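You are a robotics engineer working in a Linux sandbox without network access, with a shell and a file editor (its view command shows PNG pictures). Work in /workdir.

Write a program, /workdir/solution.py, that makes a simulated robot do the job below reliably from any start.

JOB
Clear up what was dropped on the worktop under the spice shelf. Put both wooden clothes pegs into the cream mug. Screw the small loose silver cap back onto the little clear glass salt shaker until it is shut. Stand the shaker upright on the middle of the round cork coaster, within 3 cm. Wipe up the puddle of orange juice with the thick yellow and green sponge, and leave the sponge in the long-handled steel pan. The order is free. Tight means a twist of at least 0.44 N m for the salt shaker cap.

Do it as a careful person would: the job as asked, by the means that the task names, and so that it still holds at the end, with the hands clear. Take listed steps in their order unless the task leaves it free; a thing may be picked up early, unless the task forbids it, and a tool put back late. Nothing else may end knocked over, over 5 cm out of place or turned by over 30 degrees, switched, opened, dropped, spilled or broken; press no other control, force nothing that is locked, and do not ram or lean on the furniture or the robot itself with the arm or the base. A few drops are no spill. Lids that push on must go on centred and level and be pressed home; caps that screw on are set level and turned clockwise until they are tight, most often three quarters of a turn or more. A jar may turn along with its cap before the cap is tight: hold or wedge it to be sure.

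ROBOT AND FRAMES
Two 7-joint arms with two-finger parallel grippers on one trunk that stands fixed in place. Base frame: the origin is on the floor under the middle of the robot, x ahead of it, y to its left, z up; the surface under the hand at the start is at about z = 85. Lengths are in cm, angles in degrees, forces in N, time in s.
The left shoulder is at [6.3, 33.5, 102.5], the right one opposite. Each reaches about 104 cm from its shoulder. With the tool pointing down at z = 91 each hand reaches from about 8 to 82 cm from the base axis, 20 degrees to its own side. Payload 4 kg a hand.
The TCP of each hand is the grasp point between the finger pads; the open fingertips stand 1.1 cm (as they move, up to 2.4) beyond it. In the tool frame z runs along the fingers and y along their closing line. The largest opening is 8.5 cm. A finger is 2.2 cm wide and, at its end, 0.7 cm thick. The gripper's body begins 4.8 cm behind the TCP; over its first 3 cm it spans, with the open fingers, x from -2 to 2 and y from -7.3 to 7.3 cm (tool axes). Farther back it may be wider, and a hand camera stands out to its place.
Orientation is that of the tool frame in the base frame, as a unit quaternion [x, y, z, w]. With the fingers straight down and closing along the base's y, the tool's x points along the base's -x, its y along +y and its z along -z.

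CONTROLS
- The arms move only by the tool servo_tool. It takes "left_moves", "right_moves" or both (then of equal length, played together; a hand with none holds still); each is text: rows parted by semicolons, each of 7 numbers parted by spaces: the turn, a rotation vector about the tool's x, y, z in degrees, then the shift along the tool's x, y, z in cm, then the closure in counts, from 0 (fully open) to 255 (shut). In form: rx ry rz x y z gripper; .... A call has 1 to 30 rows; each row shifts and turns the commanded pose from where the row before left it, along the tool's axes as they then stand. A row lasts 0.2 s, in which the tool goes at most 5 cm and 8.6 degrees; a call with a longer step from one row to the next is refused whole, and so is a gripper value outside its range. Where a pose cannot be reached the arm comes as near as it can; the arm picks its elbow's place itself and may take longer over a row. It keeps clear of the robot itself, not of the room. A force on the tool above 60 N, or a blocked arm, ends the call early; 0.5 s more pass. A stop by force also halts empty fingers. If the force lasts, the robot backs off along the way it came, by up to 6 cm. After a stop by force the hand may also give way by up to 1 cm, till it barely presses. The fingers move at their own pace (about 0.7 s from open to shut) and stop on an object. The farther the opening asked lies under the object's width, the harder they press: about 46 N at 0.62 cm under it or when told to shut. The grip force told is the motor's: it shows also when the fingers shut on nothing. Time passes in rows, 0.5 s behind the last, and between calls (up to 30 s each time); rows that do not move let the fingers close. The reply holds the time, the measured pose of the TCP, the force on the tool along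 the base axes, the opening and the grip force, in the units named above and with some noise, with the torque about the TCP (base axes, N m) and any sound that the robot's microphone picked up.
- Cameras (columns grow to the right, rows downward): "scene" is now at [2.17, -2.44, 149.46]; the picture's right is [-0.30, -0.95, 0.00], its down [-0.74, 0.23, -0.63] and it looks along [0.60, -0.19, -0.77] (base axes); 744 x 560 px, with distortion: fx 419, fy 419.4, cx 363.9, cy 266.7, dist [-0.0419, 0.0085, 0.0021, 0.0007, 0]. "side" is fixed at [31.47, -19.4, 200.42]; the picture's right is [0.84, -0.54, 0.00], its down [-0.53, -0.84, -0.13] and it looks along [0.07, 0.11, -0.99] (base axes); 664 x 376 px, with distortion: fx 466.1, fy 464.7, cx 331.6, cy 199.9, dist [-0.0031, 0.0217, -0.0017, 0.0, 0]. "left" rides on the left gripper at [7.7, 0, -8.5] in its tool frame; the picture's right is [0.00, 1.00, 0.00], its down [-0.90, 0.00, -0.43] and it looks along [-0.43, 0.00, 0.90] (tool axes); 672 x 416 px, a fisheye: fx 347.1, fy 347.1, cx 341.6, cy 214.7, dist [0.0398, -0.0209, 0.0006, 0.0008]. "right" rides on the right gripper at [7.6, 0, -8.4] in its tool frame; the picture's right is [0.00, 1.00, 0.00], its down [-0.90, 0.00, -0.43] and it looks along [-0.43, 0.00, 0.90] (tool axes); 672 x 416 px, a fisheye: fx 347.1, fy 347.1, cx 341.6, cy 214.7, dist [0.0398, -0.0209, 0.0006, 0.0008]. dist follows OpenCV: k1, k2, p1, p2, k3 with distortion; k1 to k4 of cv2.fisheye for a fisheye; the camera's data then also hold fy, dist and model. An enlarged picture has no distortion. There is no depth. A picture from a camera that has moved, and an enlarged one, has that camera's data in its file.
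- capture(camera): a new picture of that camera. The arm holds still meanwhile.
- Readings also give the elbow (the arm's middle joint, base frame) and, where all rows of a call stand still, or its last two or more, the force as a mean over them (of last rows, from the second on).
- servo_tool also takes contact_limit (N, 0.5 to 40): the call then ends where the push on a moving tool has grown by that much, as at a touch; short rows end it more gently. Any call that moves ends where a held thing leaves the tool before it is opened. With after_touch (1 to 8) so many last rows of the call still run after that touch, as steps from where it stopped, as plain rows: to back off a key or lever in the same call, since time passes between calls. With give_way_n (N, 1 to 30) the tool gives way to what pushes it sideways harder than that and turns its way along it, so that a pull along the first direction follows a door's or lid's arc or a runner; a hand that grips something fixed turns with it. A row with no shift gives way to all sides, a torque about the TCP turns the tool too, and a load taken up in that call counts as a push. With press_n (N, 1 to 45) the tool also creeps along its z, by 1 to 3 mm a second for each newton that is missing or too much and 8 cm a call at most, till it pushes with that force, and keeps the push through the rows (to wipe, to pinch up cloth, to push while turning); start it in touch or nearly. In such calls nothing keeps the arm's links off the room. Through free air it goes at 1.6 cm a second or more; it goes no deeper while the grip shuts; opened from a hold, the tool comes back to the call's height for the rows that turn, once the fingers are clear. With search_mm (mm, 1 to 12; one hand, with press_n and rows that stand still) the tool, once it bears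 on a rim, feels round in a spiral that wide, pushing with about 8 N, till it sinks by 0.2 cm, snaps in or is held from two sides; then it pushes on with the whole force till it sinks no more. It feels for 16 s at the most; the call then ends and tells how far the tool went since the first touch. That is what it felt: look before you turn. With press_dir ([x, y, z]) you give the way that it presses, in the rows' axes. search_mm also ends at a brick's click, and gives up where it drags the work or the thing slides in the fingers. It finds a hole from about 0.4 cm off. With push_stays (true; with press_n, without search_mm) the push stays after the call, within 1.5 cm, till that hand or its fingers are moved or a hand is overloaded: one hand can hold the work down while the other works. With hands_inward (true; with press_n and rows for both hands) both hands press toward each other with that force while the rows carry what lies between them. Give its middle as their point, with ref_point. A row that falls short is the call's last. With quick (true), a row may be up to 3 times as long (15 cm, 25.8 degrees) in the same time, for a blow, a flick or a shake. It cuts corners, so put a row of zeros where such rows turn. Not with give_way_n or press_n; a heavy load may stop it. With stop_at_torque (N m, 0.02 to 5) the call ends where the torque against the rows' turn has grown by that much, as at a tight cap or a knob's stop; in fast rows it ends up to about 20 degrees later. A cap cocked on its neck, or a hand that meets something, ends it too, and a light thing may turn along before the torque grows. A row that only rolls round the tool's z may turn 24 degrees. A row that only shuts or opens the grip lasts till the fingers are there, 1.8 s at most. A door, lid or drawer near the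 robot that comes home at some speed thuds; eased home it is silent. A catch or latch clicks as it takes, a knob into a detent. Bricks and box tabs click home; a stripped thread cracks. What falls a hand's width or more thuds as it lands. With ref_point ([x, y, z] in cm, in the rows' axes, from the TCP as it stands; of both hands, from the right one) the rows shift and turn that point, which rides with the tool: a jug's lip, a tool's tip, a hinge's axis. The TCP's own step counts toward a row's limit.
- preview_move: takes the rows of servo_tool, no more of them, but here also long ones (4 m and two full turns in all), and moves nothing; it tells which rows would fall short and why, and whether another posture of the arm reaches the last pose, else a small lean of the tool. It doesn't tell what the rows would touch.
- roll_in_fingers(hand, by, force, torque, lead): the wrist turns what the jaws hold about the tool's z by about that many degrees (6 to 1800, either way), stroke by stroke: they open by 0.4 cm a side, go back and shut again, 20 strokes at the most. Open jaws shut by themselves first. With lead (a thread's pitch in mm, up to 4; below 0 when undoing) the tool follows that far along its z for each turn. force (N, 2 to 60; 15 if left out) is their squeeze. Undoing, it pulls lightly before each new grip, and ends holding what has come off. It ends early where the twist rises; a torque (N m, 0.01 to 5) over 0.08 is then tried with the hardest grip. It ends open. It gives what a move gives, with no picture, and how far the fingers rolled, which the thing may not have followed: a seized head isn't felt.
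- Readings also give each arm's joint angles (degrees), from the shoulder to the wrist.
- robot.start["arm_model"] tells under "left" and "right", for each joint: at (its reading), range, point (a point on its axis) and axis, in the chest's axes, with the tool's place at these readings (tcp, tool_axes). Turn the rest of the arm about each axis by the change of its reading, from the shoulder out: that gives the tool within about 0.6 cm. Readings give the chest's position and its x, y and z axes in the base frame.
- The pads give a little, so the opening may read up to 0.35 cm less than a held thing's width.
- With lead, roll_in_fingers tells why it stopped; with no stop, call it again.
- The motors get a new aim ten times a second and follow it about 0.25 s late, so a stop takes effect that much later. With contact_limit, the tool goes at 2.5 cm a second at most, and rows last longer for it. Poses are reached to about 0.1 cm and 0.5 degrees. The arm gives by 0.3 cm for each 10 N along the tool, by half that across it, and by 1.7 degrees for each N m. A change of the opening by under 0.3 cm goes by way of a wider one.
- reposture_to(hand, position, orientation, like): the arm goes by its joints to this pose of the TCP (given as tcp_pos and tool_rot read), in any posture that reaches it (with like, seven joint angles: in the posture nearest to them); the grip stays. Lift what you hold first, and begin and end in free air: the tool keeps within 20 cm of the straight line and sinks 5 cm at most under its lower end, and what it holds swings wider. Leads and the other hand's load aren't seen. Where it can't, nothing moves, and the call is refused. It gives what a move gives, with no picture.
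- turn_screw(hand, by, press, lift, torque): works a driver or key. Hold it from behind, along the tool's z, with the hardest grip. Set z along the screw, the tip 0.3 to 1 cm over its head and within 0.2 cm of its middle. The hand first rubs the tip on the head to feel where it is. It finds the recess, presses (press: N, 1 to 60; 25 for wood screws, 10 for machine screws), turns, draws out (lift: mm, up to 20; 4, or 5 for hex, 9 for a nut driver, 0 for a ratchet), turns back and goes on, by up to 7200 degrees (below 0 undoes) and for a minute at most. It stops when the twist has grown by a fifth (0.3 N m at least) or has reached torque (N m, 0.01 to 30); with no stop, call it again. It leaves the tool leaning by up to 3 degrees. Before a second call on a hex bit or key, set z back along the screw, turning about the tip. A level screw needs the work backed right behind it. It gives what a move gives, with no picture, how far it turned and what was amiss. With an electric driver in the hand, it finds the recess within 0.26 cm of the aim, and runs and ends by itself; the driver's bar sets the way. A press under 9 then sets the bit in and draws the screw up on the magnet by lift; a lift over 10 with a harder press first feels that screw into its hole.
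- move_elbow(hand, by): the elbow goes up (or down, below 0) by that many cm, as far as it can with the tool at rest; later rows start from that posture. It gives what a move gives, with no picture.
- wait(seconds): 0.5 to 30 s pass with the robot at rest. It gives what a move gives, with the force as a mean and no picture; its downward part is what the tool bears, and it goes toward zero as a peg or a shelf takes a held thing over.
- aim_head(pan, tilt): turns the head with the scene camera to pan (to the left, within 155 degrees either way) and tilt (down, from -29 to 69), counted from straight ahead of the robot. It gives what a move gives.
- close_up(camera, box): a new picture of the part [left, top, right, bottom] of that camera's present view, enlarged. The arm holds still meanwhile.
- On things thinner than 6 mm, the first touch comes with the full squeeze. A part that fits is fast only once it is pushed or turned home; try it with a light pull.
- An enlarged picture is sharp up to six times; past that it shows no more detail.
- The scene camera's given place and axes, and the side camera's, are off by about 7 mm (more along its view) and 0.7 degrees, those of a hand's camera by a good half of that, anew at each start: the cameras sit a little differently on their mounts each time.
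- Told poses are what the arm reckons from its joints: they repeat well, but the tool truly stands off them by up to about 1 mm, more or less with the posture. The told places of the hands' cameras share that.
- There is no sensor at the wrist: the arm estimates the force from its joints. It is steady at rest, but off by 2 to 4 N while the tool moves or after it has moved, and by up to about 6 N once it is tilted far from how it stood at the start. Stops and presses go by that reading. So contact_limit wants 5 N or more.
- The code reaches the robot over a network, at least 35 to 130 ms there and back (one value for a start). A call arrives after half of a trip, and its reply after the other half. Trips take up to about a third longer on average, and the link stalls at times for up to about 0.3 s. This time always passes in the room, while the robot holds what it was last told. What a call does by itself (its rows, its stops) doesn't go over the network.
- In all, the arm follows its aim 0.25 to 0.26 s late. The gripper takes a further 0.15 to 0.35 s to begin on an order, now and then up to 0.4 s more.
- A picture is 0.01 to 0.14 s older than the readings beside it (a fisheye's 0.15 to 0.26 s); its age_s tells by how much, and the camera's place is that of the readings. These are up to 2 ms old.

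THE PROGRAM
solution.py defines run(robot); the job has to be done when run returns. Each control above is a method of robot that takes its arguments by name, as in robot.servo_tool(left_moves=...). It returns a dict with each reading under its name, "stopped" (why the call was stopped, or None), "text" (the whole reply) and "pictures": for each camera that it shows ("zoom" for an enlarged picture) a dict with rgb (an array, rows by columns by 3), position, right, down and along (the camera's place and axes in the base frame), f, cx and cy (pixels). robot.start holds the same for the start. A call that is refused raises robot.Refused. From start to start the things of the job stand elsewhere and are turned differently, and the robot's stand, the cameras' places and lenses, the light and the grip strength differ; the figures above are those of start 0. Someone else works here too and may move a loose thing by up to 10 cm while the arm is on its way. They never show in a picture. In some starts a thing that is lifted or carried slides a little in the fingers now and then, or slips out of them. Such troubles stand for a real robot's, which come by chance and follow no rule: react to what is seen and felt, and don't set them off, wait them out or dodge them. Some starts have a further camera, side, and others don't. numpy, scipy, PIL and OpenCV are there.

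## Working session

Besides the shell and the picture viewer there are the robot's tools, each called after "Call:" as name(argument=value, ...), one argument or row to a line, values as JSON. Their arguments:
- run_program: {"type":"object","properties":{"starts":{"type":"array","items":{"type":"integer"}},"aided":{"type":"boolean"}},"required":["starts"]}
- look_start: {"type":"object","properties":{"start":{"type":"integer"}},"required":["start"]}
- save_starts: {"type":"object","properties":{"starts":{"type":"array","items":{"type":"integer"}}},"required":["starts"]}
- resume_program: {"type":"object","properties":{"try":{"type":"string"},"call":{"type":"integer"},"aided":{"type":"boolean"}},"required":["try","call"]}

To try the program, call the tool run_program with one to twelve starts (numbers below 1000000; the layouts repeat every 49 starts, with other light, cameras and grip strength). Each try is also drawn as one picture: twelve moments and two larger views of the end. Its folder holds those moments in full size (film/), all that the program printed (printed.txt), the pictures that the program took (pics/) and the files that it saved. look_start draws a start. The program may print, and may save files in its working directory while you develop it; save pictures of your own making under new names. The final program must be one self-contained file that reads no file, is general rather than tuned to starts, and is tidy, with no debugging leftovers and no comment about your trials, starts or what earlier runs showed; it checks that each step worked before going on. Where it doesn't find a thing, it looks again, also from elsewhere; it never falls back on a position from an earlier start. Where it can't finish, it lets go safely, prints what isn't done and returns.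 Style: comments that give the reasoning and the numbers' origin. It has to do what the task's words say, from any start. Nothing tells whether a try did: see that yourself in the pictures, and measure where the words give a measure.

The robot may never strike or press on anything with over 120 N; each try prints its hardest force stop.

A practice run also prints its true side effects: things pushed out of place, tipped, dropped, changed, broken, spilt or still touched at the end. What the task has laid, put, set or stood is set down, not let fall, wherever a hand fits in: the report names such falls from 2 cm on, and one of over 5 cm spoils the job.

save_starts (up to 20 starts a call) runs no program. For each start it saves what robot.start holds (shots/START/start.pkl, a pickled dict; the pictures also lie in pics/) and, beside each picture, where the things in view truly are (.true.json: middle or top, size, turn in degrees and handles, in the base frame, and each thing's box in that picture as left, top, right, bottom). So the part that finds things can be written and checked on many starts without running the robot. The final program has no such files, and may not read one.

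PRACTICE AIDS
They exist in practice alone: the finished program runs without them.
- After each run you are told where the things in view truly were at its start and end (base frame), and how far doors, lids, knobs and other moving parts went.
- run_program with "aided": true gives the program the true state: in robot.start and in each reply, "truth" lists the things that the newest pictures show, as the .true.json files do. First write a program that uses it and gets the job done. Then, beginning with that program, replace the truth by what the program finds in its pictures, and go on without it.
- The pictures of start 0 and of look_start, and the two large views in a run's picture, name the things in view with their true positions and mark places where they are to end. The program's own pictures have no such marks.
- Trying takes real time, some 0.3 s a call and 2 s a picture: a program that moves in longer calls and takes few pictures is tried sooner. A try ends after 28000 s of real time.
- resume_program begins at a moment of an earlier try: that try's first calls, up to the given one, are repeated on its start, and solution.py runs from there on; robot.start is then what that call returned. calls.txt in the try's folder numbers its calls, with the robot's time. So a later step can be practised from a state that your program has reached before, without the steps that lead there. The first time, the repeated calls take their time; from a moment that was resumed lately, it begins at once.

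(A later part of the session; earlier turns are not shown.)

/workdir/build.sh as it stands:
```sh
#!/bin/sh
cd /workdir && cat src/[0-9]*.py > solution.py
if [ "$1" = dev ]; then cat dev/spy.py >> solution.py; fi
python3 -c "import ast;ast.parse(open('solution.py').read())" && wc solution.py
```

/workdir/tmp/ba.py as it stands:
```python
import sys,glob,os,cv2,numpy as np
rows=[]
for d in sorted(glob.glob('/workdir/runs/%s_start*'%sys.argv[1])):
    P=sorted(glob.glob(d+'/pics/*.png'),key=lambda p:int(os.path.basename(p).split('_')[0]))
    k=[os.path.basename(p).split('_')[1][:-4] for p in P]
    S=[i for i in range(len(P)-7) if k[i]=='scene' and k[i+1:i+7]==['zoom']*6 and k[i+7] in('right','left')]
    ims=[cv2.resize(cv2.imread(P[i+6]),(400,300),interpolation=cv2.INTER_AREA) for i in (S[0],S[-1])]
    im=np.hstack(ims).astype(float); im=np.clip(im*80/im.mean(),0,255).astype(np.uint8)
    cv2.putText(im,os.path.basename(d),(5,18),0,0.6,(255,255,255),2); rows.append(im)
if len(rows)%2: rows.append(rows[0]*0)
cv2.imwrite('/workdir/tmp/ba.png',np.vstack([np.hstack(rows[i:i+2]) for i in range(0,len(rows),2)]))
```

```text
truly, at the end (base frame, cm): clothes peg middle [59.6, 16.4, 91.6], turned 4.0 degrees; mug middle [59.7, 17.1, 89.7], turned 13.0 degrees; clothes peg middle [57.9, 17.0, 87.9], turned -153.0 degrees; salt shaker middle [47.2, -50.7, 89.5], turned 75.0 degrees; coaster top [47.3, -50.8, 85.6], turned -25.0 degrees; sponge middle [66.9, -47.8, 87.1]; milk pan middle [73.1, -43.3, 89.9], turned 39.0 degrees; salt shaker cap middle [47.2, -50.7, 93.1], turned 1.0 degrees; tap spout middle [70.0, 56.3, 112.2], turned to 0.0 degrees (shut 0.0, open 60.0); coaster middle [47.3, -50.8, 85.3], turned -25.0 degrees; clothes peg leg middle [59.8, 17.0, 92.3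], turned to -0.0 degrees (shut 0.0, open 11.0); spice jar middle [69.7, -30.0, 137.2], turned -50.0 degrees; clothes peg leg middle [57.6, 16.1, 87.6], turned to -0.0 degrees (shut 0.0, open 11.0); spice jar middle [68.7, -21.0, 137.2], turned -90.0 degrees; scouring pad middle [37.0, 14.4, 85.5], turned -2.0 degrees; lid middle [77.5, -22.6, 105.1], turned -90.0 degrees
truly, parts that move: tap spout turns from 0 (shut) to 60 (open) degrees: 0 at the start, 0 to 0 on the way, 0 at the end; tap lever turns from 0 (shut) to 40 (open) degrees: 0 at the start, 0 to 0 on the way, 0 at the end; sink unit cupboard drawer slides from 0 (shut) to 475 (open) mm: 0 at the start, 0 to 0 on the way, 0 at the end; clothes peg leg turns from 0 (shut) to 11 (open) degrees: -0 at the start, -0 to -0 on the way, -0 at the end; clothes peg leg turns from 0 (shut) to 11 (open) degrees: -0 at the start, -0 to -0 on the way, -0 at the end; clothes peg leg turns from 0 (shut) to 11 (open) degrees: -0 at the start, -0 to 11 on the way, 11 at the end; clothes peg leg turns from 0 (shut) to 11 (open) degrees: 1.2 at the start, 1.2 to 1.2 on the way, 1.2 at the end; clothes peg leg turns from 0 (shut) to 11 (open) degrees: 1.3 at the start, 1.3 to 1.3 on the way, 1.3 at the end
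76 s: put the peg 1 into the mug.
The mug is 6 cm from where it was.
Trouble: the peg 1 is not in the right hand.
224 s: put the peg 2 into the mug.
279 s: wipe up the juice and leave the sponge in the pan.
360 s: screw the cap onto the shaker.
512 s: stand the shaker on the coaster.
553 s: put the peg 1 into the mug.
Trouble: the right hand met something on its way in: stopped in row 14 (right hand): the force on the tool changed by as much as was asked; the commanded pose now lies on the row's line, as far along as the tool got.
660 s: put the peg 1 into the mug.
All done.

start 209: the program ran to its end; ended at 564 s after 269 calls; force stops 0; side effects: none; picture: runs/056_start209/film.png
truly, at the start (base frame, cm): clothes peg middle [64.4, -10.4, 85.5], turned -35.0 degrees; mug middle [64.3, 28.0, 89.7], turned -65.0 degrees; clothes peg middle [34.9, -18.6, 85.5], turned 140.0 degrees; salt shaker middle [31.7, 5.0, 88.9], turned -122.0 degrees; coaster top [40.9, -47.8, 85.6], turned 176.0 degrees; sponge middle [41.5, -5.6, 86.6]; milk pan middle [63.0, -31.8, 89.9], turned -98.0 degrees; salt shaker cap middle [39.0, 6.3, 85.7], turned -90.0 degrees; clothes peg leg middle [34.0, -18.7, 85.5], turned to -0.0 degrees (shut 0.0, open 11.0); scouring pad middle [37.0, 19.3, 85.5], turned -2.0 degrees; coaster middle [40.9, -47.8, 85.3], turned 176.0 degrees; spice jar middle [69.7, -25.0, 137.2], turned -50.0 degrees; spice jar middle [68.7, -16.0, 137.2], turned -90.0 degrees; lid middle [77.5, -17.7, 105.1], turned -90.0 degrees; jar lid middle [69.7, -25.0, 141.4], turned -50.0 degrees; jar lid middle [68.7, -16.0, 141.4], turned -90.0 degrees
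truly, at the end (base frame, cm): clothes peg middle [63.4, 29.9, 89.1], turned -159.0 degrees; mug middle [64.3, 28.0, 89.7], turned -65.0 degrees; clothes peg middle [63.6, 29.4, 87.9], turned 26.0 degrees; salt shaker middle [40.9, -47.8, 89.5], turned -65.0 degrees; coaster top [40.9, -47.8, 85.6], turned 176.0 degrees; sponge middle [64.2, -24.2, 87.1]; milk pan middle [63.0, -31.8, 89.9], turned -98.0 degrees; salt shaker cap middle [40.9, -47.8, 93.1], turned -149.0 degrees; coaster middle [40.9, -47.8, 85.3], turned 176.0 degrees; tap spout middle [70.0, 61.3, 112.2], turned to 0.0 degrees (shut 0.0, open 60.0); clothes peg leg middle [63.1, 29.1, 88.7], turned to -0.0 degrees (shut 0.0, open 11.0); clothes peg leg middle [63.9, 30.2, 88.3], turned to -0.0 degrees (shut 0.0, open 11.0); scouring pad middle [37.0, 19.3, 85.5], turned -2.0 degrees; spice jar middle [69.7, -25.0, 137.2], turned -50.0 degrees; tea tin middle [71.7, -39.0, 139.6], turned -82.0 degrees; jar lid middle [69.7, -25.0, 141.4], turned -50.0 degrees
truly, parts that move: clothes peg leg turns from 0 (shut) to 11 (open) degrees: -0 at the start, -0 to 11 on the way, -0 at the end; tap spout turns from 0 (shut) to 60 (open) degrees: 0 at the start, 0 to 0 on the way, 0 at the end; clothes peg leg turns from 0 (shut) to 11 (open) degrees: -0 at the start, -0 to -0 on the way, -0 at the end; sink unit cupboard drawer slides from 0 (shut) to 475 (open) mm: 0 at the start, 0 to 0 on the way, 0 at the end; tap lever turns from 0 (shut) to 40 (open) degrees: 0 at the start, 0 to 0 on the way, 0 at the end; clothes peg leg turns from 0 (shut) to 11 (open) degrees: -0 at the start, -0 to -0 on the way, -0 at the end; clothes peg leg turns from 0 (shut) to 11 (open) degrees: -0 at the start, -0 to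 -0 on the way, -0 at the end; clothes peg leg turns from 0 (shut) to 11 (open) degrees: 11 at the start, 11 to 11 on the way, 11 at the end
74 s: put the peg 1 into the mug.
142 s: put the peg 2 into the mug.
207 s: wipe up the juice and leave the sponge in the pan.
285 s: screw the cap onto the shaker.
454 s: stand the shaker on the coaster.
All done.

start 211: the program ran to its end; ended at 709 s after 359 calls; force stops 0; side effects: none; picture: runs/056_start211/film.png
truly, at the start (base frame, cm): clothes peg middle [45.9, 12.7, 85.5], turned 19.0 degrees; mug middle [57.9, 29.2, 89.7], turned 7.0 degrees; clothes peg middle [37.9, -18.4, 85.5], turned -151.0 degrees; salt shaker middle [47.0, 1.0, 88.9], turned -102.0 degrees; coaster top [31.9, -28.8, 85.6], turned -3.0 degrees; sponge middle [35.2, -5.2, 86.6]; milk pan middle [55.8, -23.0, 89.9], turned -98.0 degrees; salt shaker cap middle [31.8, 15.0, 85.7], turned -90.0 degrees; clothes peg leg middle [46.3, 13.5, 85.5], turned to -0.0 degrees (shut 0.0, open 11.0); scouring pad middle [29.8, 28.0, 85.5], turned -2.0 degrees; clothes peg leg middle [37.6, -19.3, 85.5], turned to -0.0 degrees (shut 0.0, open 11.0); spice jar middle [68.7, -11.0, 137.2], turned -90.0 degrees; coaster middle [31.9, -28.8, 85.3], turned -3.0 degrees; spice jar middle [69.7, -20.0, 137.2], turned -50.0 degrees; lid middle [70.3, -9.0, 105.1], turned -90.0 degrees; jar lid middle [68.7, -11.0, 141.4], turned -90.0 degrees
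truly, at the end (base frame, cm): clothes peg middle [56.8, 28.7, 88.0], turned 31.0 degrees; mug middle [58.5, 29.1, 89.7], turned 7.0 degrees; clothes peg middle [56.6, 28.9, 89.2], turned -162.0 degrees; salt shaker middle [32.0, -28.4, 89.5], turned 149.0 degrees; coaster top [31.9, -28.8, 85.6], turned -3.0 degrees; sponge middle [57.1, -15.6, 87.1]; milk pan middle [55.8, -23.0, 89.9], turned -98.0 degrees; salt shaker cap middle [32.0, -28.4, 93.1], turned -108.0 degrees; coaster middle [31.9, -28.8, 85.3], turned -3.0 degrees; clothes peg leg middle [57.0, 29.5, 88.4], turned to -0.0 degrees (shut 0.0, open 11.0); clothes peg leg middle [56.3, 28.1, 88.8], turned to -0.0 degrees (shut 0.0, open 11.0); scouring pad middle [29.8, 28.0, 85.5], turned -2.0 degrees; tap spout middle [70.0, 66.3, 112.2], turned to 0.0 degrees (shut 0.0, open 60.0); lid middle [70.3, -9.0, 105.1], turned -90.0 degrees; spice bottle middle [69.7, 38.0, 139.0], turned -110.0 degrees; spice jar middle [69.7, -20.0, 137.2], turned -50.0 degrees
truly, parts that move: clothes peg leg turns from 0 (shut) to 11 (open) degrees: -0 at the start, -0 to -0 on the way, -0 at the end; clothes peg leg turns from 0 (shut) to 11 (open) degrees: -0 at the start, -0 to -0 on the way, -0 at the end; tap spout turns from 0 (shut) to 60 (open) degrees: 0 at the start, 0 to 0 on the way, 0 at the end; clothes peg leg turns from 0 (shut) to 11 (open) degrees: -0 at the start, -0 to 11 on the way, -0 at the end; sink unit cupboard drawer slides from 0 (shut) to 475 (open) mm: 0 at the start, 0 to 0 on the way, 0 at the end; clothes peg leg turns from 0 (shut) to 11 (open) degrees: -0 at the start, -0 to -0 on the way, -0 at the end; clothes peg leg turns from 0 (shut) to 11 (open) degrees: -0 at the start,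 -0 to -0 on the way, -0 at the end; clothes peg leg turns from 0 (shut) to 11 (open) degrees: -0 at the start, -0 to -0 on the way, -0 at the end
76 s: put the peg 1 into the mug.
139 s: put the peg 2 into the mug.
202 s: wipe up the juice and leave the sponge in the pan.
294 s: screw the cap onto the shaker.
Trouble: the right hand was stopped: stopped in row 8 (right hand): the held thing left the tool; the commanded pose is now the measured one.
558 s: screw the cap onto the shaker.
636 s: stand the shaker on the coaster.
All done.

start 213: the program ran to its end; ended at 530 s after 297 calls; force stops 0; side effects: none; picture: runs/056_start213/film.png
truly, at the start (base frame, cm): clothes peg middle [40.3, 12.7, 85.5], turned 56.0 degrees; mug middle [60.4, 27.9, 89.7], turned 150.0 degrees; clothes peg middle [51.8, 5.9, 85.5], turned -103.0 degrees; salt shaker middle [34.7, -5.9, 88.9], turned 114.0 degrees; coaster top [32.2, -45.3, 85.6], turned -90.0 degrees; sponge middle [44.6, -5.8, 86.6]; milk pan middle [60.9, -36.7, 89.9], turned -2.0 degrees; clothes peg leg middle [40.2, 13.6, 85.5], turned to -0.0 degrees (shut 0.0, open 11.0); salt shaker cap middle [32.3, 10.0, 85.7], turned -90.0 degrees; clothes peg leg middle [52.2, 5.1, 85.5], turned to -0.0 degrees (shut 0.0, open 11.0); scouring pad middle [30.3, 23.0, 85.5], turned -2.0 degrees; lid middle [77.5, 15.0, 111.7], turned -90.0 degrees; spice bottle middle [69.7, 18.0, 139.0], turned -92.0 degrees; spice bottle middle [70.9, 10.5, 139.0], turned -83.0 degrees; spice bottle middle [69.7, 3.0, 139.0], turned -74.0 degrees; sunflower oil bottle middle [77.5, 15.0, 98.6], turned -90.0 degrees
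truly, at the end (base frame, cm): clothes peg middle [63.3, 27.7, 89.2], turned 36.0 degrees; mug middle [60.4, 27.9, 89.7], turned 150.0 degrees; clothes peg middle [62.4, 27.0, 89.2], turned 35.0 degrees; salt shaker middle [32.2, -45.4, 89.5], turned 124.0 degrees; coaster top [32.2, -45.3, 85.6], turned -90.0 degrees; sponge middle [53.2, -36.0, 87.1]; milk pan middle [60.9, -36.7, 89.9], turned -2.0 degrees; salt shaker cap middle [32.2, -45.4, 93.1], turned 1.0 degrees; coaster middle [32.2, -45.3, 85.3], turned -90.0 degrees; tap spout middle [70.0, 61.3, 112.2], turned to 0.0 degrees (shut 0.0, open 60.0); clothes peg leg middle [62.2, 27.7, 89.8], turned to -0.0 degrees (shut 0.0, open 11.0); clothes peg leg middle [63.1, 28.4, 89.8], turned to -0.0 degrees (shut 0.0, open 11.0); scouring pad middle [30.3, 23.0, 85.5], turned -2.0 degrees; lid middle [70.8, -14.0, 105.1], turned -90.0 degrees; spice jar middle [69.7, -25.0, 137.2], turned -50.0 degrees; spice bottle middle [69.7, 33.0, 139.0], turned -110.0 degrees
truly, parts that move: clothes peg leg turns from 0 (shut) to 11 (open) degrees: -0 at the start, -0 to -0 on the way, -0 at the end; clothes peg leg turns from 0 (shut) to 11 (open) degrees: -0 at the start, -0 to -0 on the way, -0 at the end; tap spout turns from 0 (shut) to 60 (open) degrees: 0 at the start, 0 to 0 on the way, 0 at the end; clothes peg leg turns from 0 (shut) to 11 (open) degrees: -0 at the start, -0 to -0 on the way, -0 at the end; sink unit cupboard drawer slides from 0 (shut) to 475 (open) mm: 0 at the start, 0 to 0 on the way, 0 at the end; tap lever turns from 0 (shut) to 40 (open) degrees: 0 at the start, 0 to 0 on the way, 0 at the end; clothes peg leg turns from 0 (shut) to 11 (open) degrees: -0 at the start, -0 to -0 on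 the way, -0 at the end; clothes peg leg turns from 0 (shut) to 11 (open) degrees: -0 at the start, -0 to -0 on the way, -0 at the end
96 s: put the peg 1 into the mug.
160 s: put the peg 2 into the mug.
222 s: wipe up the juice and leave the sponge in the pan.
300 s: screw the cap onto the shaker.
461 s: stand the shaker on the coaster.
All done.

start 215: the program ran to its end; ended at 483 s after 253 calls; force stops 0; side effects: none; picture: runs/056_start215/film.png
truly, at the start (base frame, cm): clothes peg middle [58.0, 17.0, 85.5], turned -125.0 degrees; mug middle [69.8, 24.1, 89.7], turned -145.0 degrees; clothes peg middle [31.8, -10.4, 85.5], turned 178.0 degrees; salt shaker middle [41.8, -5.3, 88.9], turned -65.0 degrees; coaster top [36.0, -33.2, 85.6], turned -9.0 degrees; sponge middle [43.2, -17.7, 86.6]; milk pan middle [70.3, -37.6, 89.9], turned 2.0 degrees; clothes peg leg middle [31.1, -11.0, 85.5], turned to -0.0 degrees (shut 0.0, open 11.0); coaster middle [36.0, -33.2, 85.3], turned -9.0 degrees; tap spout middle [75.0, 56.3, 112.2], turned to 0.0 degrees (shut 0.0, open 60.0); salt shaker cap middle [39.6, 5.0, 85.7], turned -90.0 degrees; spice jar middle [73.7, -21.0, 137.2], turned -90.0 degrees; jar lid middle [73.7, -21.0, 141.4], turned -90.0 degrees
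truly, at the end (base frame, cm): clothes peg middle [72.9, 24.7, 89.2], turned -3.0 degrees; mug middle [69.8, 24.1, 89.7], turned -145.0 degrees; clothes peg middle [71.2, 26.2, 89.1], turned 56.0 degrees; salt shaker middle [36.0, -33.3, 89.5], turned -75.0 degrees; coaster top [36.0, -33.2, 85.6], turned -9.0 degrees; sponge middle [62.5, -37.8, 87.1]; milk pan middle [70.3, -37.6, 89.9], turned 2.0 degrees; salt shaker cap middle [36.0, -33.3, 93.1], turned -40.0 degrees; coaster middle [36.0, -33.2, 85.3], turned -9.0 degrees; tap spout middle [75.0, 56.3, 112.2], turned to 0.0 degrees (shut 0.0, open 60.0); scouring pad middle [37.6, 18.0, 85.5], turned -2.0 degrees; clothes peg leg middle [70.9, 26.9, 89.7], turned to -0.0 degrees (shut 0.0, open 11.0); lid middle [78.1, -19.0, 105.1], turned -90.0 degrees; clothes peg leg middle [73.2, 25.3, 89.9], turned to -0.0 degrees (shut 0.0, open 11.0); spice jar middle [74.7, -30.0, 137.2], turned -50.0 degrees; spice jar middle [73.7, -21.0, 137.2], turned -90.0 degrees
truly, parts that move: clothes peg leg turns from 0 (shut) to 11 (open) degrees: -0 at the start, -0 to -0 on the way, -0 at the end; tap spout turns from 0 (shut) to 60 (open) degrees: 0 at the start, 0 to 0 on the way, 0 at the end; clothes peg leg turns from 0 (shut) to 11 (open) degrees: -0 at the start, -0 to -0 on the way, -0 at the end; clothes peg leg turns from 0 (shut) to 11 (open) degrees: -0 at the start, -0 to -0 on the way, -0 at the end; sink unit cupboard drawer slides from 0 (shut) to 475 (open) mm: 0 at the start, 0 to 0 on the way, 0 at the end; clothes peg leg turns from 0 (shut) to 11 (open) degrees: -0 at the start, -0 to -0 on the way, -0 at the end; clothes peg leg turns from 0 (shut) to 11 (open) degrees: -0 at the start, -0 to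 -0 on the way, -0 at the end; tap lever turns from 0 (shut) to 40 (open) degrees: 0 at the start, 0 to 0 on the way, 0 at the end
72 s: put the peg 1 into the mug.
138 s: put the peg 2 into the mug.
198 s: wipe up the juice and leave the sponge in the pan.
270 s: screw the cap onto the shaker.
416 s: stand the shaker on the coaster.
All done.

start 217: the program ran to its end; ended at 582 s after 267 calls; force stops 0; side effects: none; picture: runs/056_start217/film.png
truly, at the start (base frame, cm): clothes peg middle [64.2, 6.6, 85.5], turned 125.0 degrees; mug middle [50.2, 14.8, 89.7], turned -46.0 degrees; clothes peg middle [52.9, 0.6, 85.5], turned 144.0 degrees; salt shaker middle [25.9, 5.3, 88.9], turned 46.0 degrees; coaster top [38.5, -44.0, 85.6], turned -173.0 degrees; sponge middle [32.0, -19.9, 86.6]; milk pan middle [57.9, -33.0, 89.9], turned -98.0 degrees; tap spout middle [70.0, 56.3, 112.2], turned to 0.0 degrees (shut 0.0, open 60.0); spice jar middle [68.7, -21.0, 137.2], turned -90.0 degrees; jar lid middle [68.7, -21.0, 141.4], turned -90.0 degrees; spice jar middle [69.7, -30.0, 137.2], turned -50.0 degrees; jar lid middle [69.7, -30.0, 141.4], turned -50.0 degrees; spice bottle middle [70.9, -9.5, 139.0], turned -65.0 degrees; spice bottle middle [69.7, -2.0, 139.0], turned -74.0 degrees; lid middle [72.4, -19.0, 105.1], turned -90.0 degrees
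truly, at the end (base frame, cm): clothes peg middle [49.2, 16.0, 89.4], turned 52.0 degrees; mug middle [50.2, 14.8, 89.7], turned -46.0 degrees; clothes peg middle [49.0, 16.1, 88.0], turned 94.0 degrees; salt shaker middle [38.5, -43.8, 89.5], turned 165.0 degrees; coaster top [38.5, -44.0, 85.6], turned -173.0 degrees; sponge middle [59.2, -25.7, 87.1]; milk pan middle [57.9, -33.0, 89.9], turned -98.0 degrees; salt shaker cap middle [38.5, -43.8, 93.1], turned -43.0 degrees; coaster middle [38.5, -44.0, 85.3], turned -173.0 degrees; tap spout middle [70.0, 56.3, 112.2], turned to 0.0 degrees (shut 0.0, open 60.0); clothes peg leg middle [49.0, 16.8, 89.9], turned to -0.0 degrees (shut 0.0, open 11.0); clothes peg leg middle [48.4, 16.7, 88.4], turned to -0.0 degrees (shut 0.0, open 11.0); lid middle [72.4, -19.0, 105.1], turned -90.0 degrees; spice jar middle [69.7, -30.0, 137.2], turned -50.0 degrees; scouring pad middle [31.9, 18.0, 85.5], turned -2.0 degrees; spice jar middle [68.7, -21.0, 137.2], turned -90.0 degrees
truly, parts that move: tap spout turns from 0 (shut) to 60 (open) degrees: 0 at the start, 0 to 0 on the way, 0 at the end; tap lever turns from 0 (shut) to 40 (open) degrees: 0 at the start, 0 to 0 on the way, 0 at the end; sink unit cupboard drawer slides from 0 (shut) to 475 (open) mm: 0 at the start, 0 to 0 on the way, 0 at the end; clothes peg leg turns from 0 (shut) to 11 (open) degrees: -0 at the start, -0 to -0 on the way, -0 at the end; clothes peg leg turns from 0 (shut) to 11 (open) degrees: -0 at the start, -0 to -0 on the way, -0 at the end; clothes peg leg turns from 0 (shut) to 11 (open) degrees: -0 at the start, -0 to -0 on the way, -0 at the end; clothes peg leg turns from 0 (shut) to 11 (open) degrees: -0 at the start, -0 to -0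 on the way, -0 at the end; clothes peg leg turns from 0 (shut) to 11 (open) degrees: -0 at the start, -0 to -0 on the way, -0 at the end
82 s: put the peg 1 into the mug.
143 s: put the peg 2 into the mug.
188 s: wipe up the juice and leave the sponge in the pan.
276 s: screw the cap onto the shaker.
488 s: stand the shaker on the coaster.
All done.

start 219: the program ran to its end; ended at 547 s after 258 calls; force stops 0; side effects: none; picture: runs/056_start219/film.png
truly, at the start (base frame, cm): clothes peg middle [39.3, -3.0, 85.5], turned 109.0 degrees; mug middle [61.2, 17.3, 89.7], turned 2.0 degrees; clothes peg middle [38.7, -32.3, 85.5], turned 90.0 degrees; salt shaker middle [28.4, 7.5, 88.9], turned -59.0 degrees; coaster top [34.4, -48.7, 85.6], turned -7.0 degrees; sponge middle [35.5, -14.9, 86.6]; milk pan middle [59.8, -30.9, 89.9], turned 92.0 degrees; clothes peg leg middle [38.5, -2.6, 85.5], turned to -0.0 degrees (shut 0.0, open 11.0); salt shaker cap middle [34.3, 5.0, 85.7], turned -90.0 degrees; spice bottle middle [69.7, -2.0, 139.0], turned -74.0 degrees; scouring pad middle [32.3, 18.0, 85.5], turned -2.0 degrees; spice bottle middle [70.9, 5.5, 139.0], turned -83.0 degrees; clothes peg leg middle [38.1, -31.6, 85.5], turned to -0.0 degrees (shut 0.0, open 11.0); spice bottle middle [69.7, 13.0, 139.0], turned -92.0 degrees; lid middle [72.8, -19.0, 105.1], turned -90.0 degrees; spice jar middle [68.7, -21.0, 137.2], turned -90.0 degrees
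truly, at the end (base frame, cm): clothes peg middle [59.1, 16.8, 89.1], turned 47.0 degrees; mug middle [61.2, 17.3, 89.7], turned 2.0 degrees; clothes peg middle [59.9, 17.4, 88.7], turned 26.0 degrees; salt shaker middle [34.3, -48.8, 89.5], turned -24.0 degrees; coaster top [34.4, -48.7, 85.6], turned -7.0 degrees; sponge middle [59.7, -38.5, 87.1], turned 35.0 degrees; milk pan middle [59.8, -30.9, 89.9], turned 92.0 degrees; salt shaker cap middle [34.3, -48.8, 93.1], turned -36.0 degrees; tap spout middle [70.0, 56.3, 112.2], turned to 0.0 degrees (shut 0.0, open 60.0); coaster middle [34.4, -48.7, 85.3], turned -7.0 degrees; lid middle [72.8, -19.0, 105.1], turned -90.0 degrees; clothes peg leg middle [59.1, 17.7, 89.5], turned to -0.0 degrees (shut 0.0, open 11.0); spice jar middle [69.7, -30.0, 137.2], turned -50.0 degrees; clothes peg leg middle [60.0, 18.2, 89.2], turned to -0.0 degrees (shut 0.0, open 11.0); scouring pad middle [32.1, 17.7, 85.4]; spice jar middle [68.7, -21.0, 137.2], turned -90.0 degrees
truly, parts that move: clothes peg leg turns from 0 (shut) to 11 (open) degrees: -0 at the start, -0 to -0 on the way, -0 at the end; clothes peg leg turns from 0 (shut) to 11 (open) degrees: -0 at the start, -0 to -0 on the way, -0 at the end; tap spout turns from 0 (shut) to 60 (open) degrees: 0 at the start, 0 to 0 on the way, 0 at the end; clothes peg leg turns from 0 (shut) to 11 (open) degrees: -0 at the start, -0 to -0 on the way, -0 at the end; sink unit cupboard drawer slides from 0 (shut) to 475 (open) mm: 0 at the start, 0 to 0 on the way, 0 at the end; tap lever turns from 0 (shut) to 40 (open) degrees: 0 at the start, 0 to 0 on the way, 0 at the end; clothes peg leg turns from 0 (shut) to 11 (open) degrees: -0 at the start, -0 to -0 on the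 way, -0 at the end; clothes peg leg turns from 0 (shut) to 11 (open) degrees: -0 at the start, -0 to -0 on the way, -0 at the end
82 s: put the peg 1 into the mug.
147 s: put the peg 2 into the mug.
206 s: wipe up the juice and leave the sponge in the pan.
286 s: screw the cap onto the shaker.
468 s: stand the shaker on the coaster.
All done.

start 220: the program ran to its end; ended at 516 s after 287 calls; force stops 0; side effects: none; picture: runs/056_start220/film.png
truly, at the start (base frame, cm): clothes peg middle [32.7, -6.7, 85.5], turned 177.0 degrees; mug middle [59.4, 19.8, 89.7], turned 169.0 degrees; clothes peg middle [57.4, -5.3, 85.5], turned 21.0 degrees; salt shaker middle [35.7, 3.2, 88.9], turned 130.0 degrees; coaster top [38.7, -30.9, 85.6], turned -65.0 degrees; sponge middle [54.9, -14.7, 86.6]; milk pan middle [67.0, -38.8, 89.9], turned -133.0 degrees; salt shaker cap middle [40.3, 10.0, 85.7], turned -90.0 degrees; scouring pad middle [38.3, 23.0, 85.5], turned -2.0 degrees; coaster middle [38.7, -30.9, 85.3], turned -65.0 degrees; clothes peg leg middle [57.8, -4.5, 85.5], turned to -0.0 degrees (shut 0.0, open 11.0); clothes peg leg middle [32.0, -7.3, 85.5], turned to -0.0 degrees (shut 0.0, open 11.0); lid middle [82.5, 15.0, 111.7], turned -90.0 degrees; spice bottle middle [74.7, 18.0, 139.0], turned -92.0 degrees; spice bottle middle [75.9, 10.5, 139.0], turned -83.0 degrees; spice bottle middle [74.7, 3.0, 139.0], turned -74.0 degrees
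truly, at the end (base frame, cm): clothes peg middle [61.0, 19.4, 89.1], turned -77.0 degrees; mug middle [59.4, 19.8, 89.7], turned 169.0 degrees; clothes peg middle [61.3, 19.6, 87.9], turned 130.0 degrees; salt shaker middle [38.7, -30.9, 89.5], turned 126.0 degrees; coaster top [38.7, -30.9, 85.6], turned -65.0 degrees; sponge middle [73.5, -33.4, 87.1]; milk pan middle [67.3, -38.6, 89.9], turned -134.0 degrees; salt shaker cap middle [38.7, -30.9, 93.1], turned 1.0 degrees; coaster middle [38.7, -30.9, 85.3], turned -65.0 degrees; scouring pad middle [38.3, 23.0, 85.5], turned -2.0 degrees; tap spout middle [75.0, 61.3, 112.2], turned to 0.0 degrees (shut 0.0, open 60.0); clothes peg leg middle [61.7, 19.0, 89.6], turned to -0.0 degrees (shut 0.0, open 11.0); clothes peg leg middle [60.5, 19.6, 87.6], turned to -0.0 degrees (shut 0.0, open 11.0); spice bottle middle [74.7, 33.0, 139.0], turned -110.0 degrees; spice jar middle [74.7, -25.0, 137.2], turned -50.0 degrees; tea tin middle [76.7, -39.0, 139.6], turned -82.0 degrees
truly, parts that move: clothes peg leg turns from 0 (shut) to 11 (open) degrees: -0 at the start, -0 to -0 on the way, -0 at the end; clothes peg leg turns from 0 (shut) to 11 (open) degrees: -0 at the start, -0 to -0 on the way, -0 at the end; tap spout turns from 0 (shut) to 60 (open) degrees: 0 at the start, 0 to 0 on the way, 0 at the end; clothes peg leg turns from 0 (shut) to 11 (open) degrees: -0 at the start, -0 to 11 on the way, -0 at the end; sink unit cupboard drawer slides from 0 (shut) to 475 (open) mm: 0 at the start, 0 to 0 on the way, 0 at the end; clothes peg leg turns from 0 (shut) to 11 (open) degrees: 11 at the start, 11 to 11 on the way, 11 at the end; clothes peg leg turns from 0 (shut) to 11 (open) degrees: 11 at the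 start, 11 to 11 on the way, 11 at the end; clothes peg leg turns from 0 (shut) to 11 (open) degrees: 11 at the start, 11 to 11 on the way, 11 at the end
99 s: put the peg 1 into the mug.
162 s: put the peg 2 into the mug.
220 s: wipe up the juice and leave the sponge in the pan.
295 s: screw the cap onto the shaker.
450 s: stand the shaker on the coaster.
All done.

start 223: the program ran to its end; ended at 539 s after 274 calls; force stops 0; side effects: none; picture: runs/056_start223/film.png
truly, at the start (base frame, cm): clothes peg middle [70.8, 8.6, 85.5], turned 86.0 degrees; mug middle [65.1, 22.5, 89.7], turned -167.0 degrees; clothes peg middle [54.1, 2.4, 85.5], turned 77.0 degrees; salt shaker middle [37.0, 6.6, 88.9], turned 77.0 degrees; coaster top [39.1, -25.4, 85.6], turned 77.0 degrees; sponge middle [32.5, -10.1, 86.6]; milk pan middle [65.1, -30.4, 89.9], turned -11.0 degrees; coaster middle [39.1, -25.4, 85.3], turned 77.0 degrees; salt shaker cap middle [39.0, 12.5, 85.7], turned -90.0 degrees; scouring pad middle [37.0, 25.5, 85.5], turned -2.0 degrees; spice jar middle [68.7, -16.0, 137.2], turned -90.0 degrees; spice bottle middle [69.7, 18.0, 139.0], turned -92.0 degrees; spice jar middle [69.7, -25.0, 137.2], turned -50.0 degrees; jar lid middle [68.7, -16.0, 141.4], turned -90.0 degrees; clothes peg leg middle [53.7, 3.3, 85.5], turned to -0.0 degrees (shut 0.0, open 11.0); spice bottle middle [70.9, 10.5, 139.0], turned -83.0 degrees
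truly, at the end (base frame, cm): clothes peg middle [67.2, 22.0, 88.5], turned 10.0 degrees; mug middle [65.1, 22.5, 89.7], turned -167.0 degrees; clothes peg middle [68.1, 23.4, 89.2], turned 37.0 degrees; salt shaker middle [39.0, -25.5, 89.5], turned 67.0 degrees; coaster top [39.1, -25.4, 85.6], turned 77.0 degrees; sponge middle [57.7, -28.4, 87.1]; milk pan middle [65.1, -30.4, 89.9], turned -11.0 degrees; salt shaker cap middle [39.0, -25.5, 93.1], turned 18.0 degrees; coaster middle [39.1, -25.4, 85.3], turned 77.0 degrees; scouring pad middle [37.0, 25.5, 85.5], turned -2.0 degrees; tap spout middle [70.0, 61.3, 112.2], turned to 0.0 degrees (shut 0.0, open 60.0); clothes peg leg middle [68.0, 24.1, 89.8], turned to -0.0 degrees (shut 0.0, open 11.0); spice jar middle [69.7, -25.0, 137.2], turned -50.0 degrees; spice bottle middle [69.7, 33.0, 139.0], turned -110.0 degrees; clothes peg leg middle [67.3, 22.1, 89.4], turned to -0.0 degrees (shut 0.0, open 11.0); jar lid middle [69.7, -25.0, 141.4], turned -50.0 degrees
truly, parts that move: clothes peg leg turns from 0 (shut) to 11 (open) degrees: -0 at the start, -0 to -0 on the way, -0 at the end; tap spout turns from 0 (shut) to 60 (open) degrees: 0 at the start, 0 to 0 on the way, 0 at the end; tap lever turns from 0 (shut) to 40 (open) degrees: 0 at the start, 0 to 0 on the way, 0 at the end; sink unit cupboard drawer slides from 0 (shut) to 475 (open) mm: 0 at the start, 0 to 0 on the way, 0 at the end; clothes peg leg turns from 0 (shut) to 11 (open) degrees: -0 at the start, -0 to -0 on the way, -0 at the end; clothes peg leg turns from 0 (shut) to 11 (open) degrees: -0 at the start, -0 to -0 on the way, -0 at the end; clothes peg leg turns from 0 (shut) to 11 (open) degrees: -0 at the start, -0 to -0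 on the way, -0 at the end; clothes peg leg turns from 0 (shut) to 11 (open) degrees: -0 at the start, -0 to -0 on the way, -0 at the end
74 s: put the peg 1 into the mug.
139 s: put the peg 2 into the mug.
232 s: wipe up the juice and leave the sponge in the pan.
310 s: screw the cap onto the shaker.
468 s: stand the shaker on the coaster.
All done.
```

```bash
cd /workdir; export OMP_NUM_THREADS=1; python3 tmp/ba.py 056; cmp solution.py solution_055.py && echo same; awk '$2>395 && $2<480' runs/056_start211/calls.txt | head -70 | tr '\n' ';'
```

```text
same
174 395.9 s servo_tool;175 398.5 s servo_tool;176 399.8 s servo_tool;177 401.8 s servo_tool;178 403.7 s servo_tool;179 406.4 s servo_tool;180 407.6 s servo_tool;181 409.6 s servo_tool;182 411.1 s servo_tool;183 413.7 s servo_tool;184 414.9 s servo_tool;185 416.9 s servo_tool;186 418.9 s servo_tool;187 421.5 s servo_tool;188 422.9 s servo_tool;189 424.9 s servo_tool;190 426.9 s servo_tool;191 429.9 s servo_tool;192 431.3 s servo_tool;193 433.4 s servo_tool;194 435.3 s servo_tool;195 437.9 s servo_tool;196 439.1 s servo_tool;197 440.5 s servo_tool;198 441.9 s servo_tool;199 444.3 s servo_tool;200 445.8 s servo_tool;201 447.6 s servo_tool;202 449.5 s servo_tool;203 452.8 s servo_tool;204 454.2 s servo_tool;205 456.0 s servo_tool;206 457.9 s servo_tool;207 460.2 s servo_tool;208 461.6 s servo_tool;209 463.1 s servo_tool;210 465.0 s servo_tool;211 468.2 s servo_tool;212 469.7 s servo_tool;213 471.3 s servo_tool;214 473.2 s servo_tool;215 476.5 s servo_tool;216 477.9 s servo_tool;217 479.7 s servo_tool;
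```

View /workdir/tmp/ba.png

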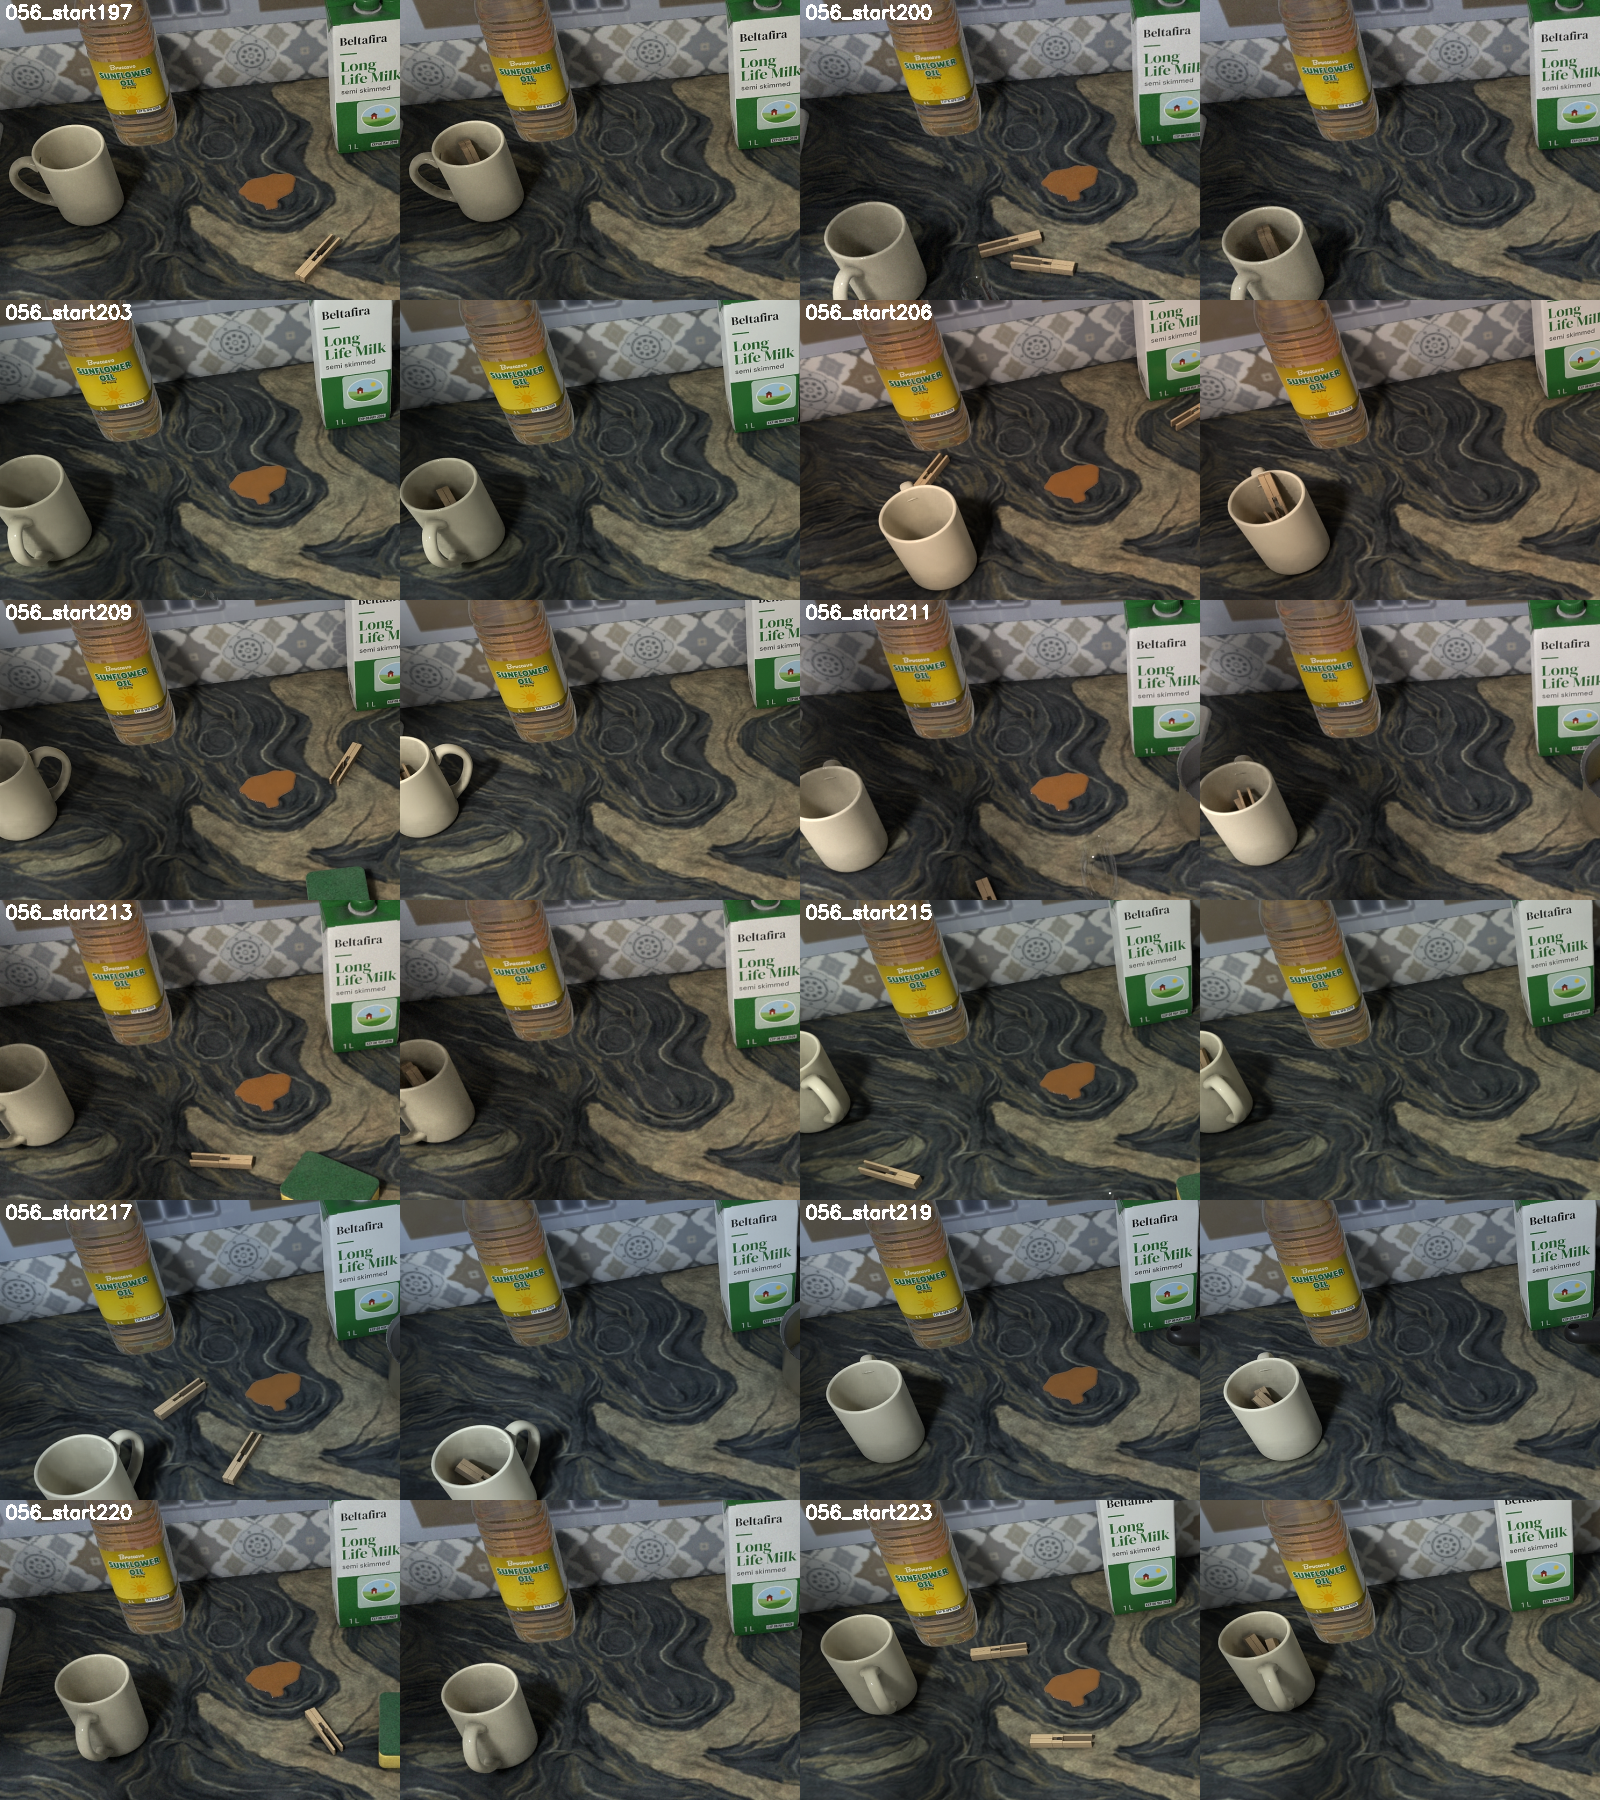

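View /workdir/runs/056_start206/film.png

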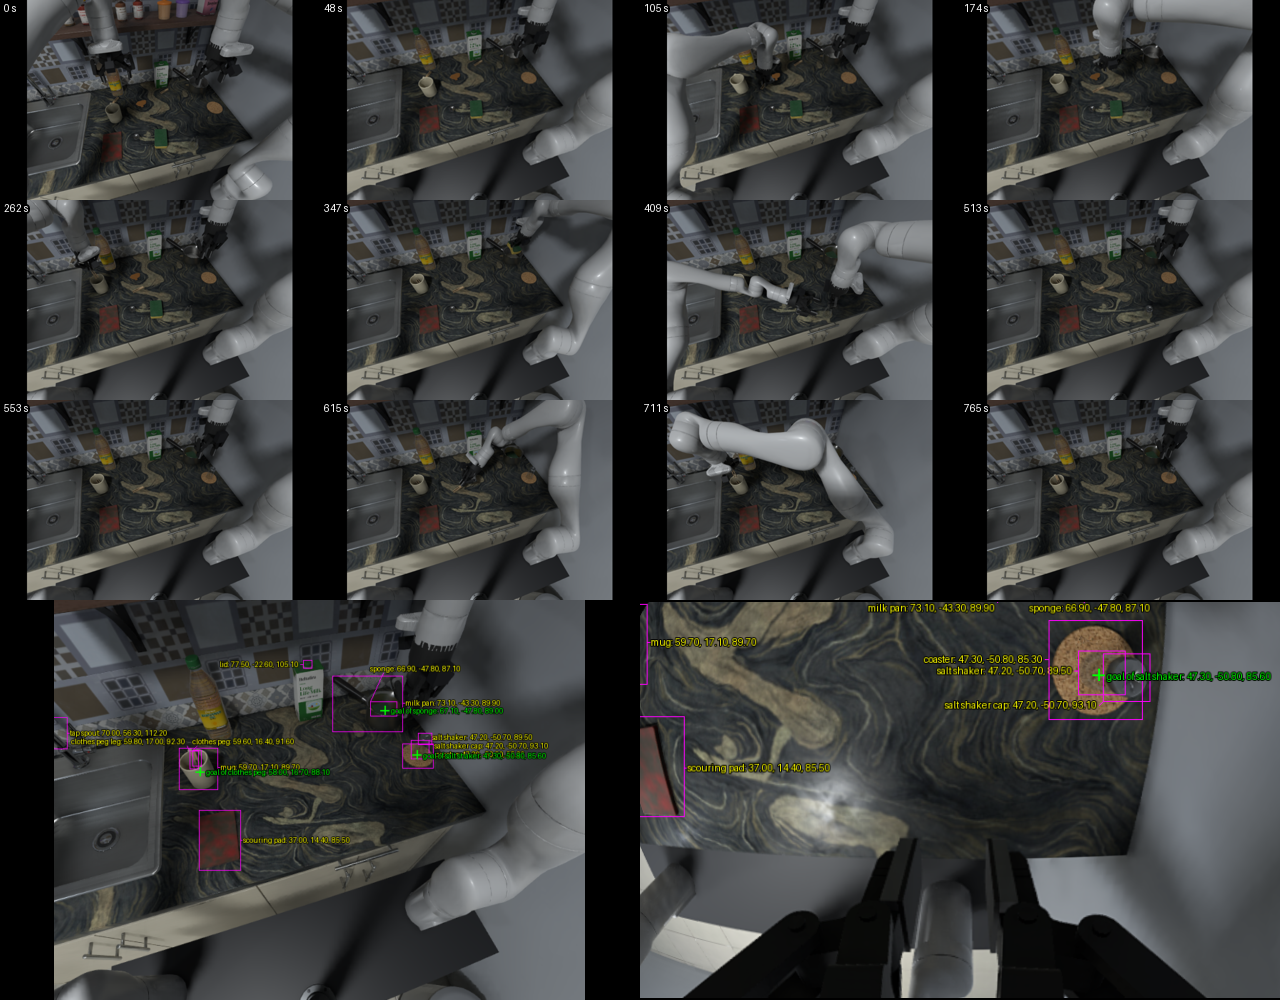

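View /workdir/runs/056_start211/film.png

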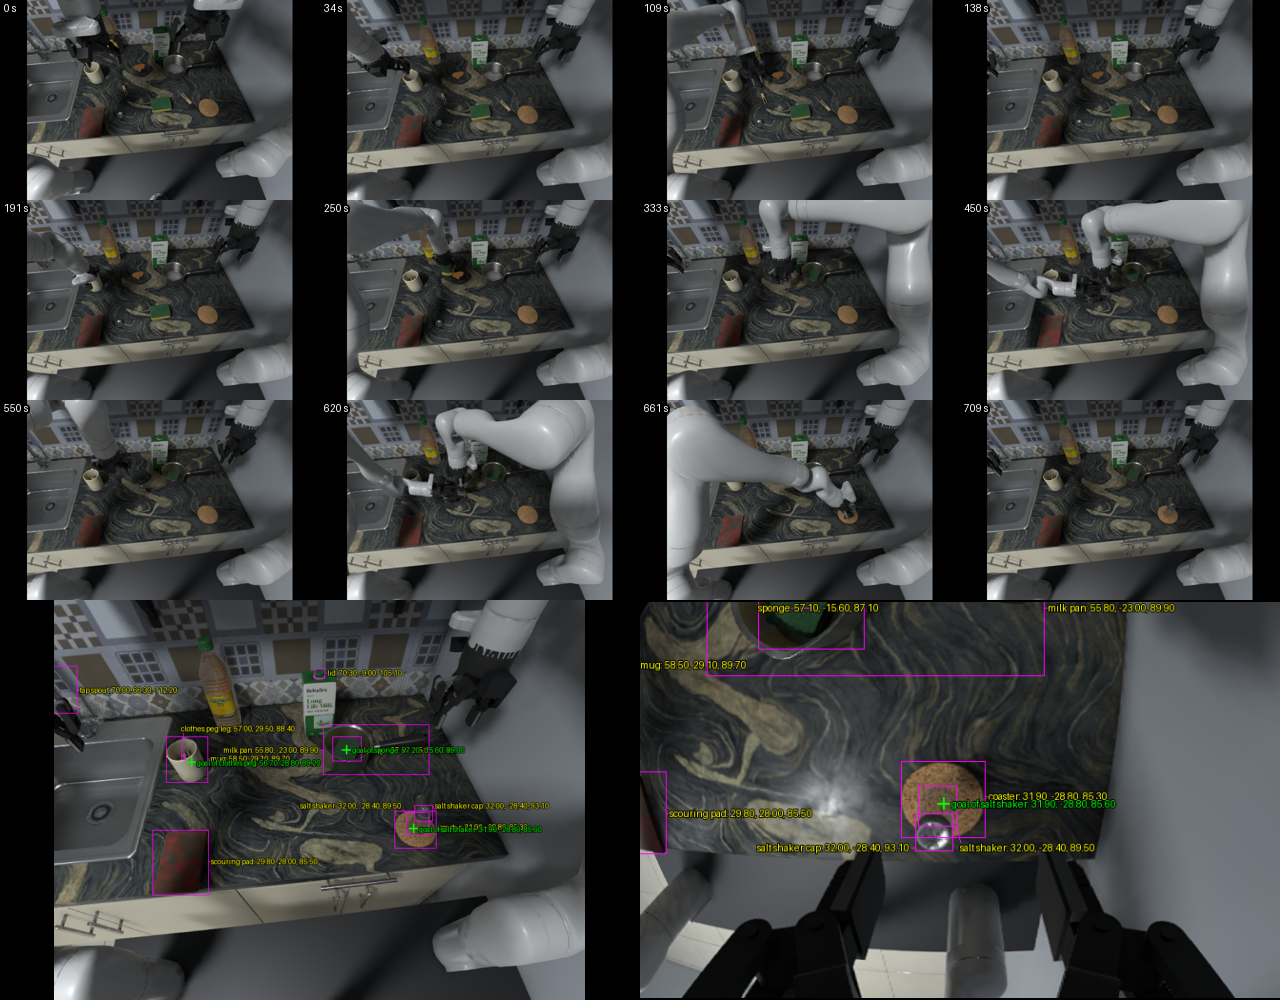

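```bash
cd /workdir; ./build.sh dev
```

```text
  2404  15254 125236 solution.py
```

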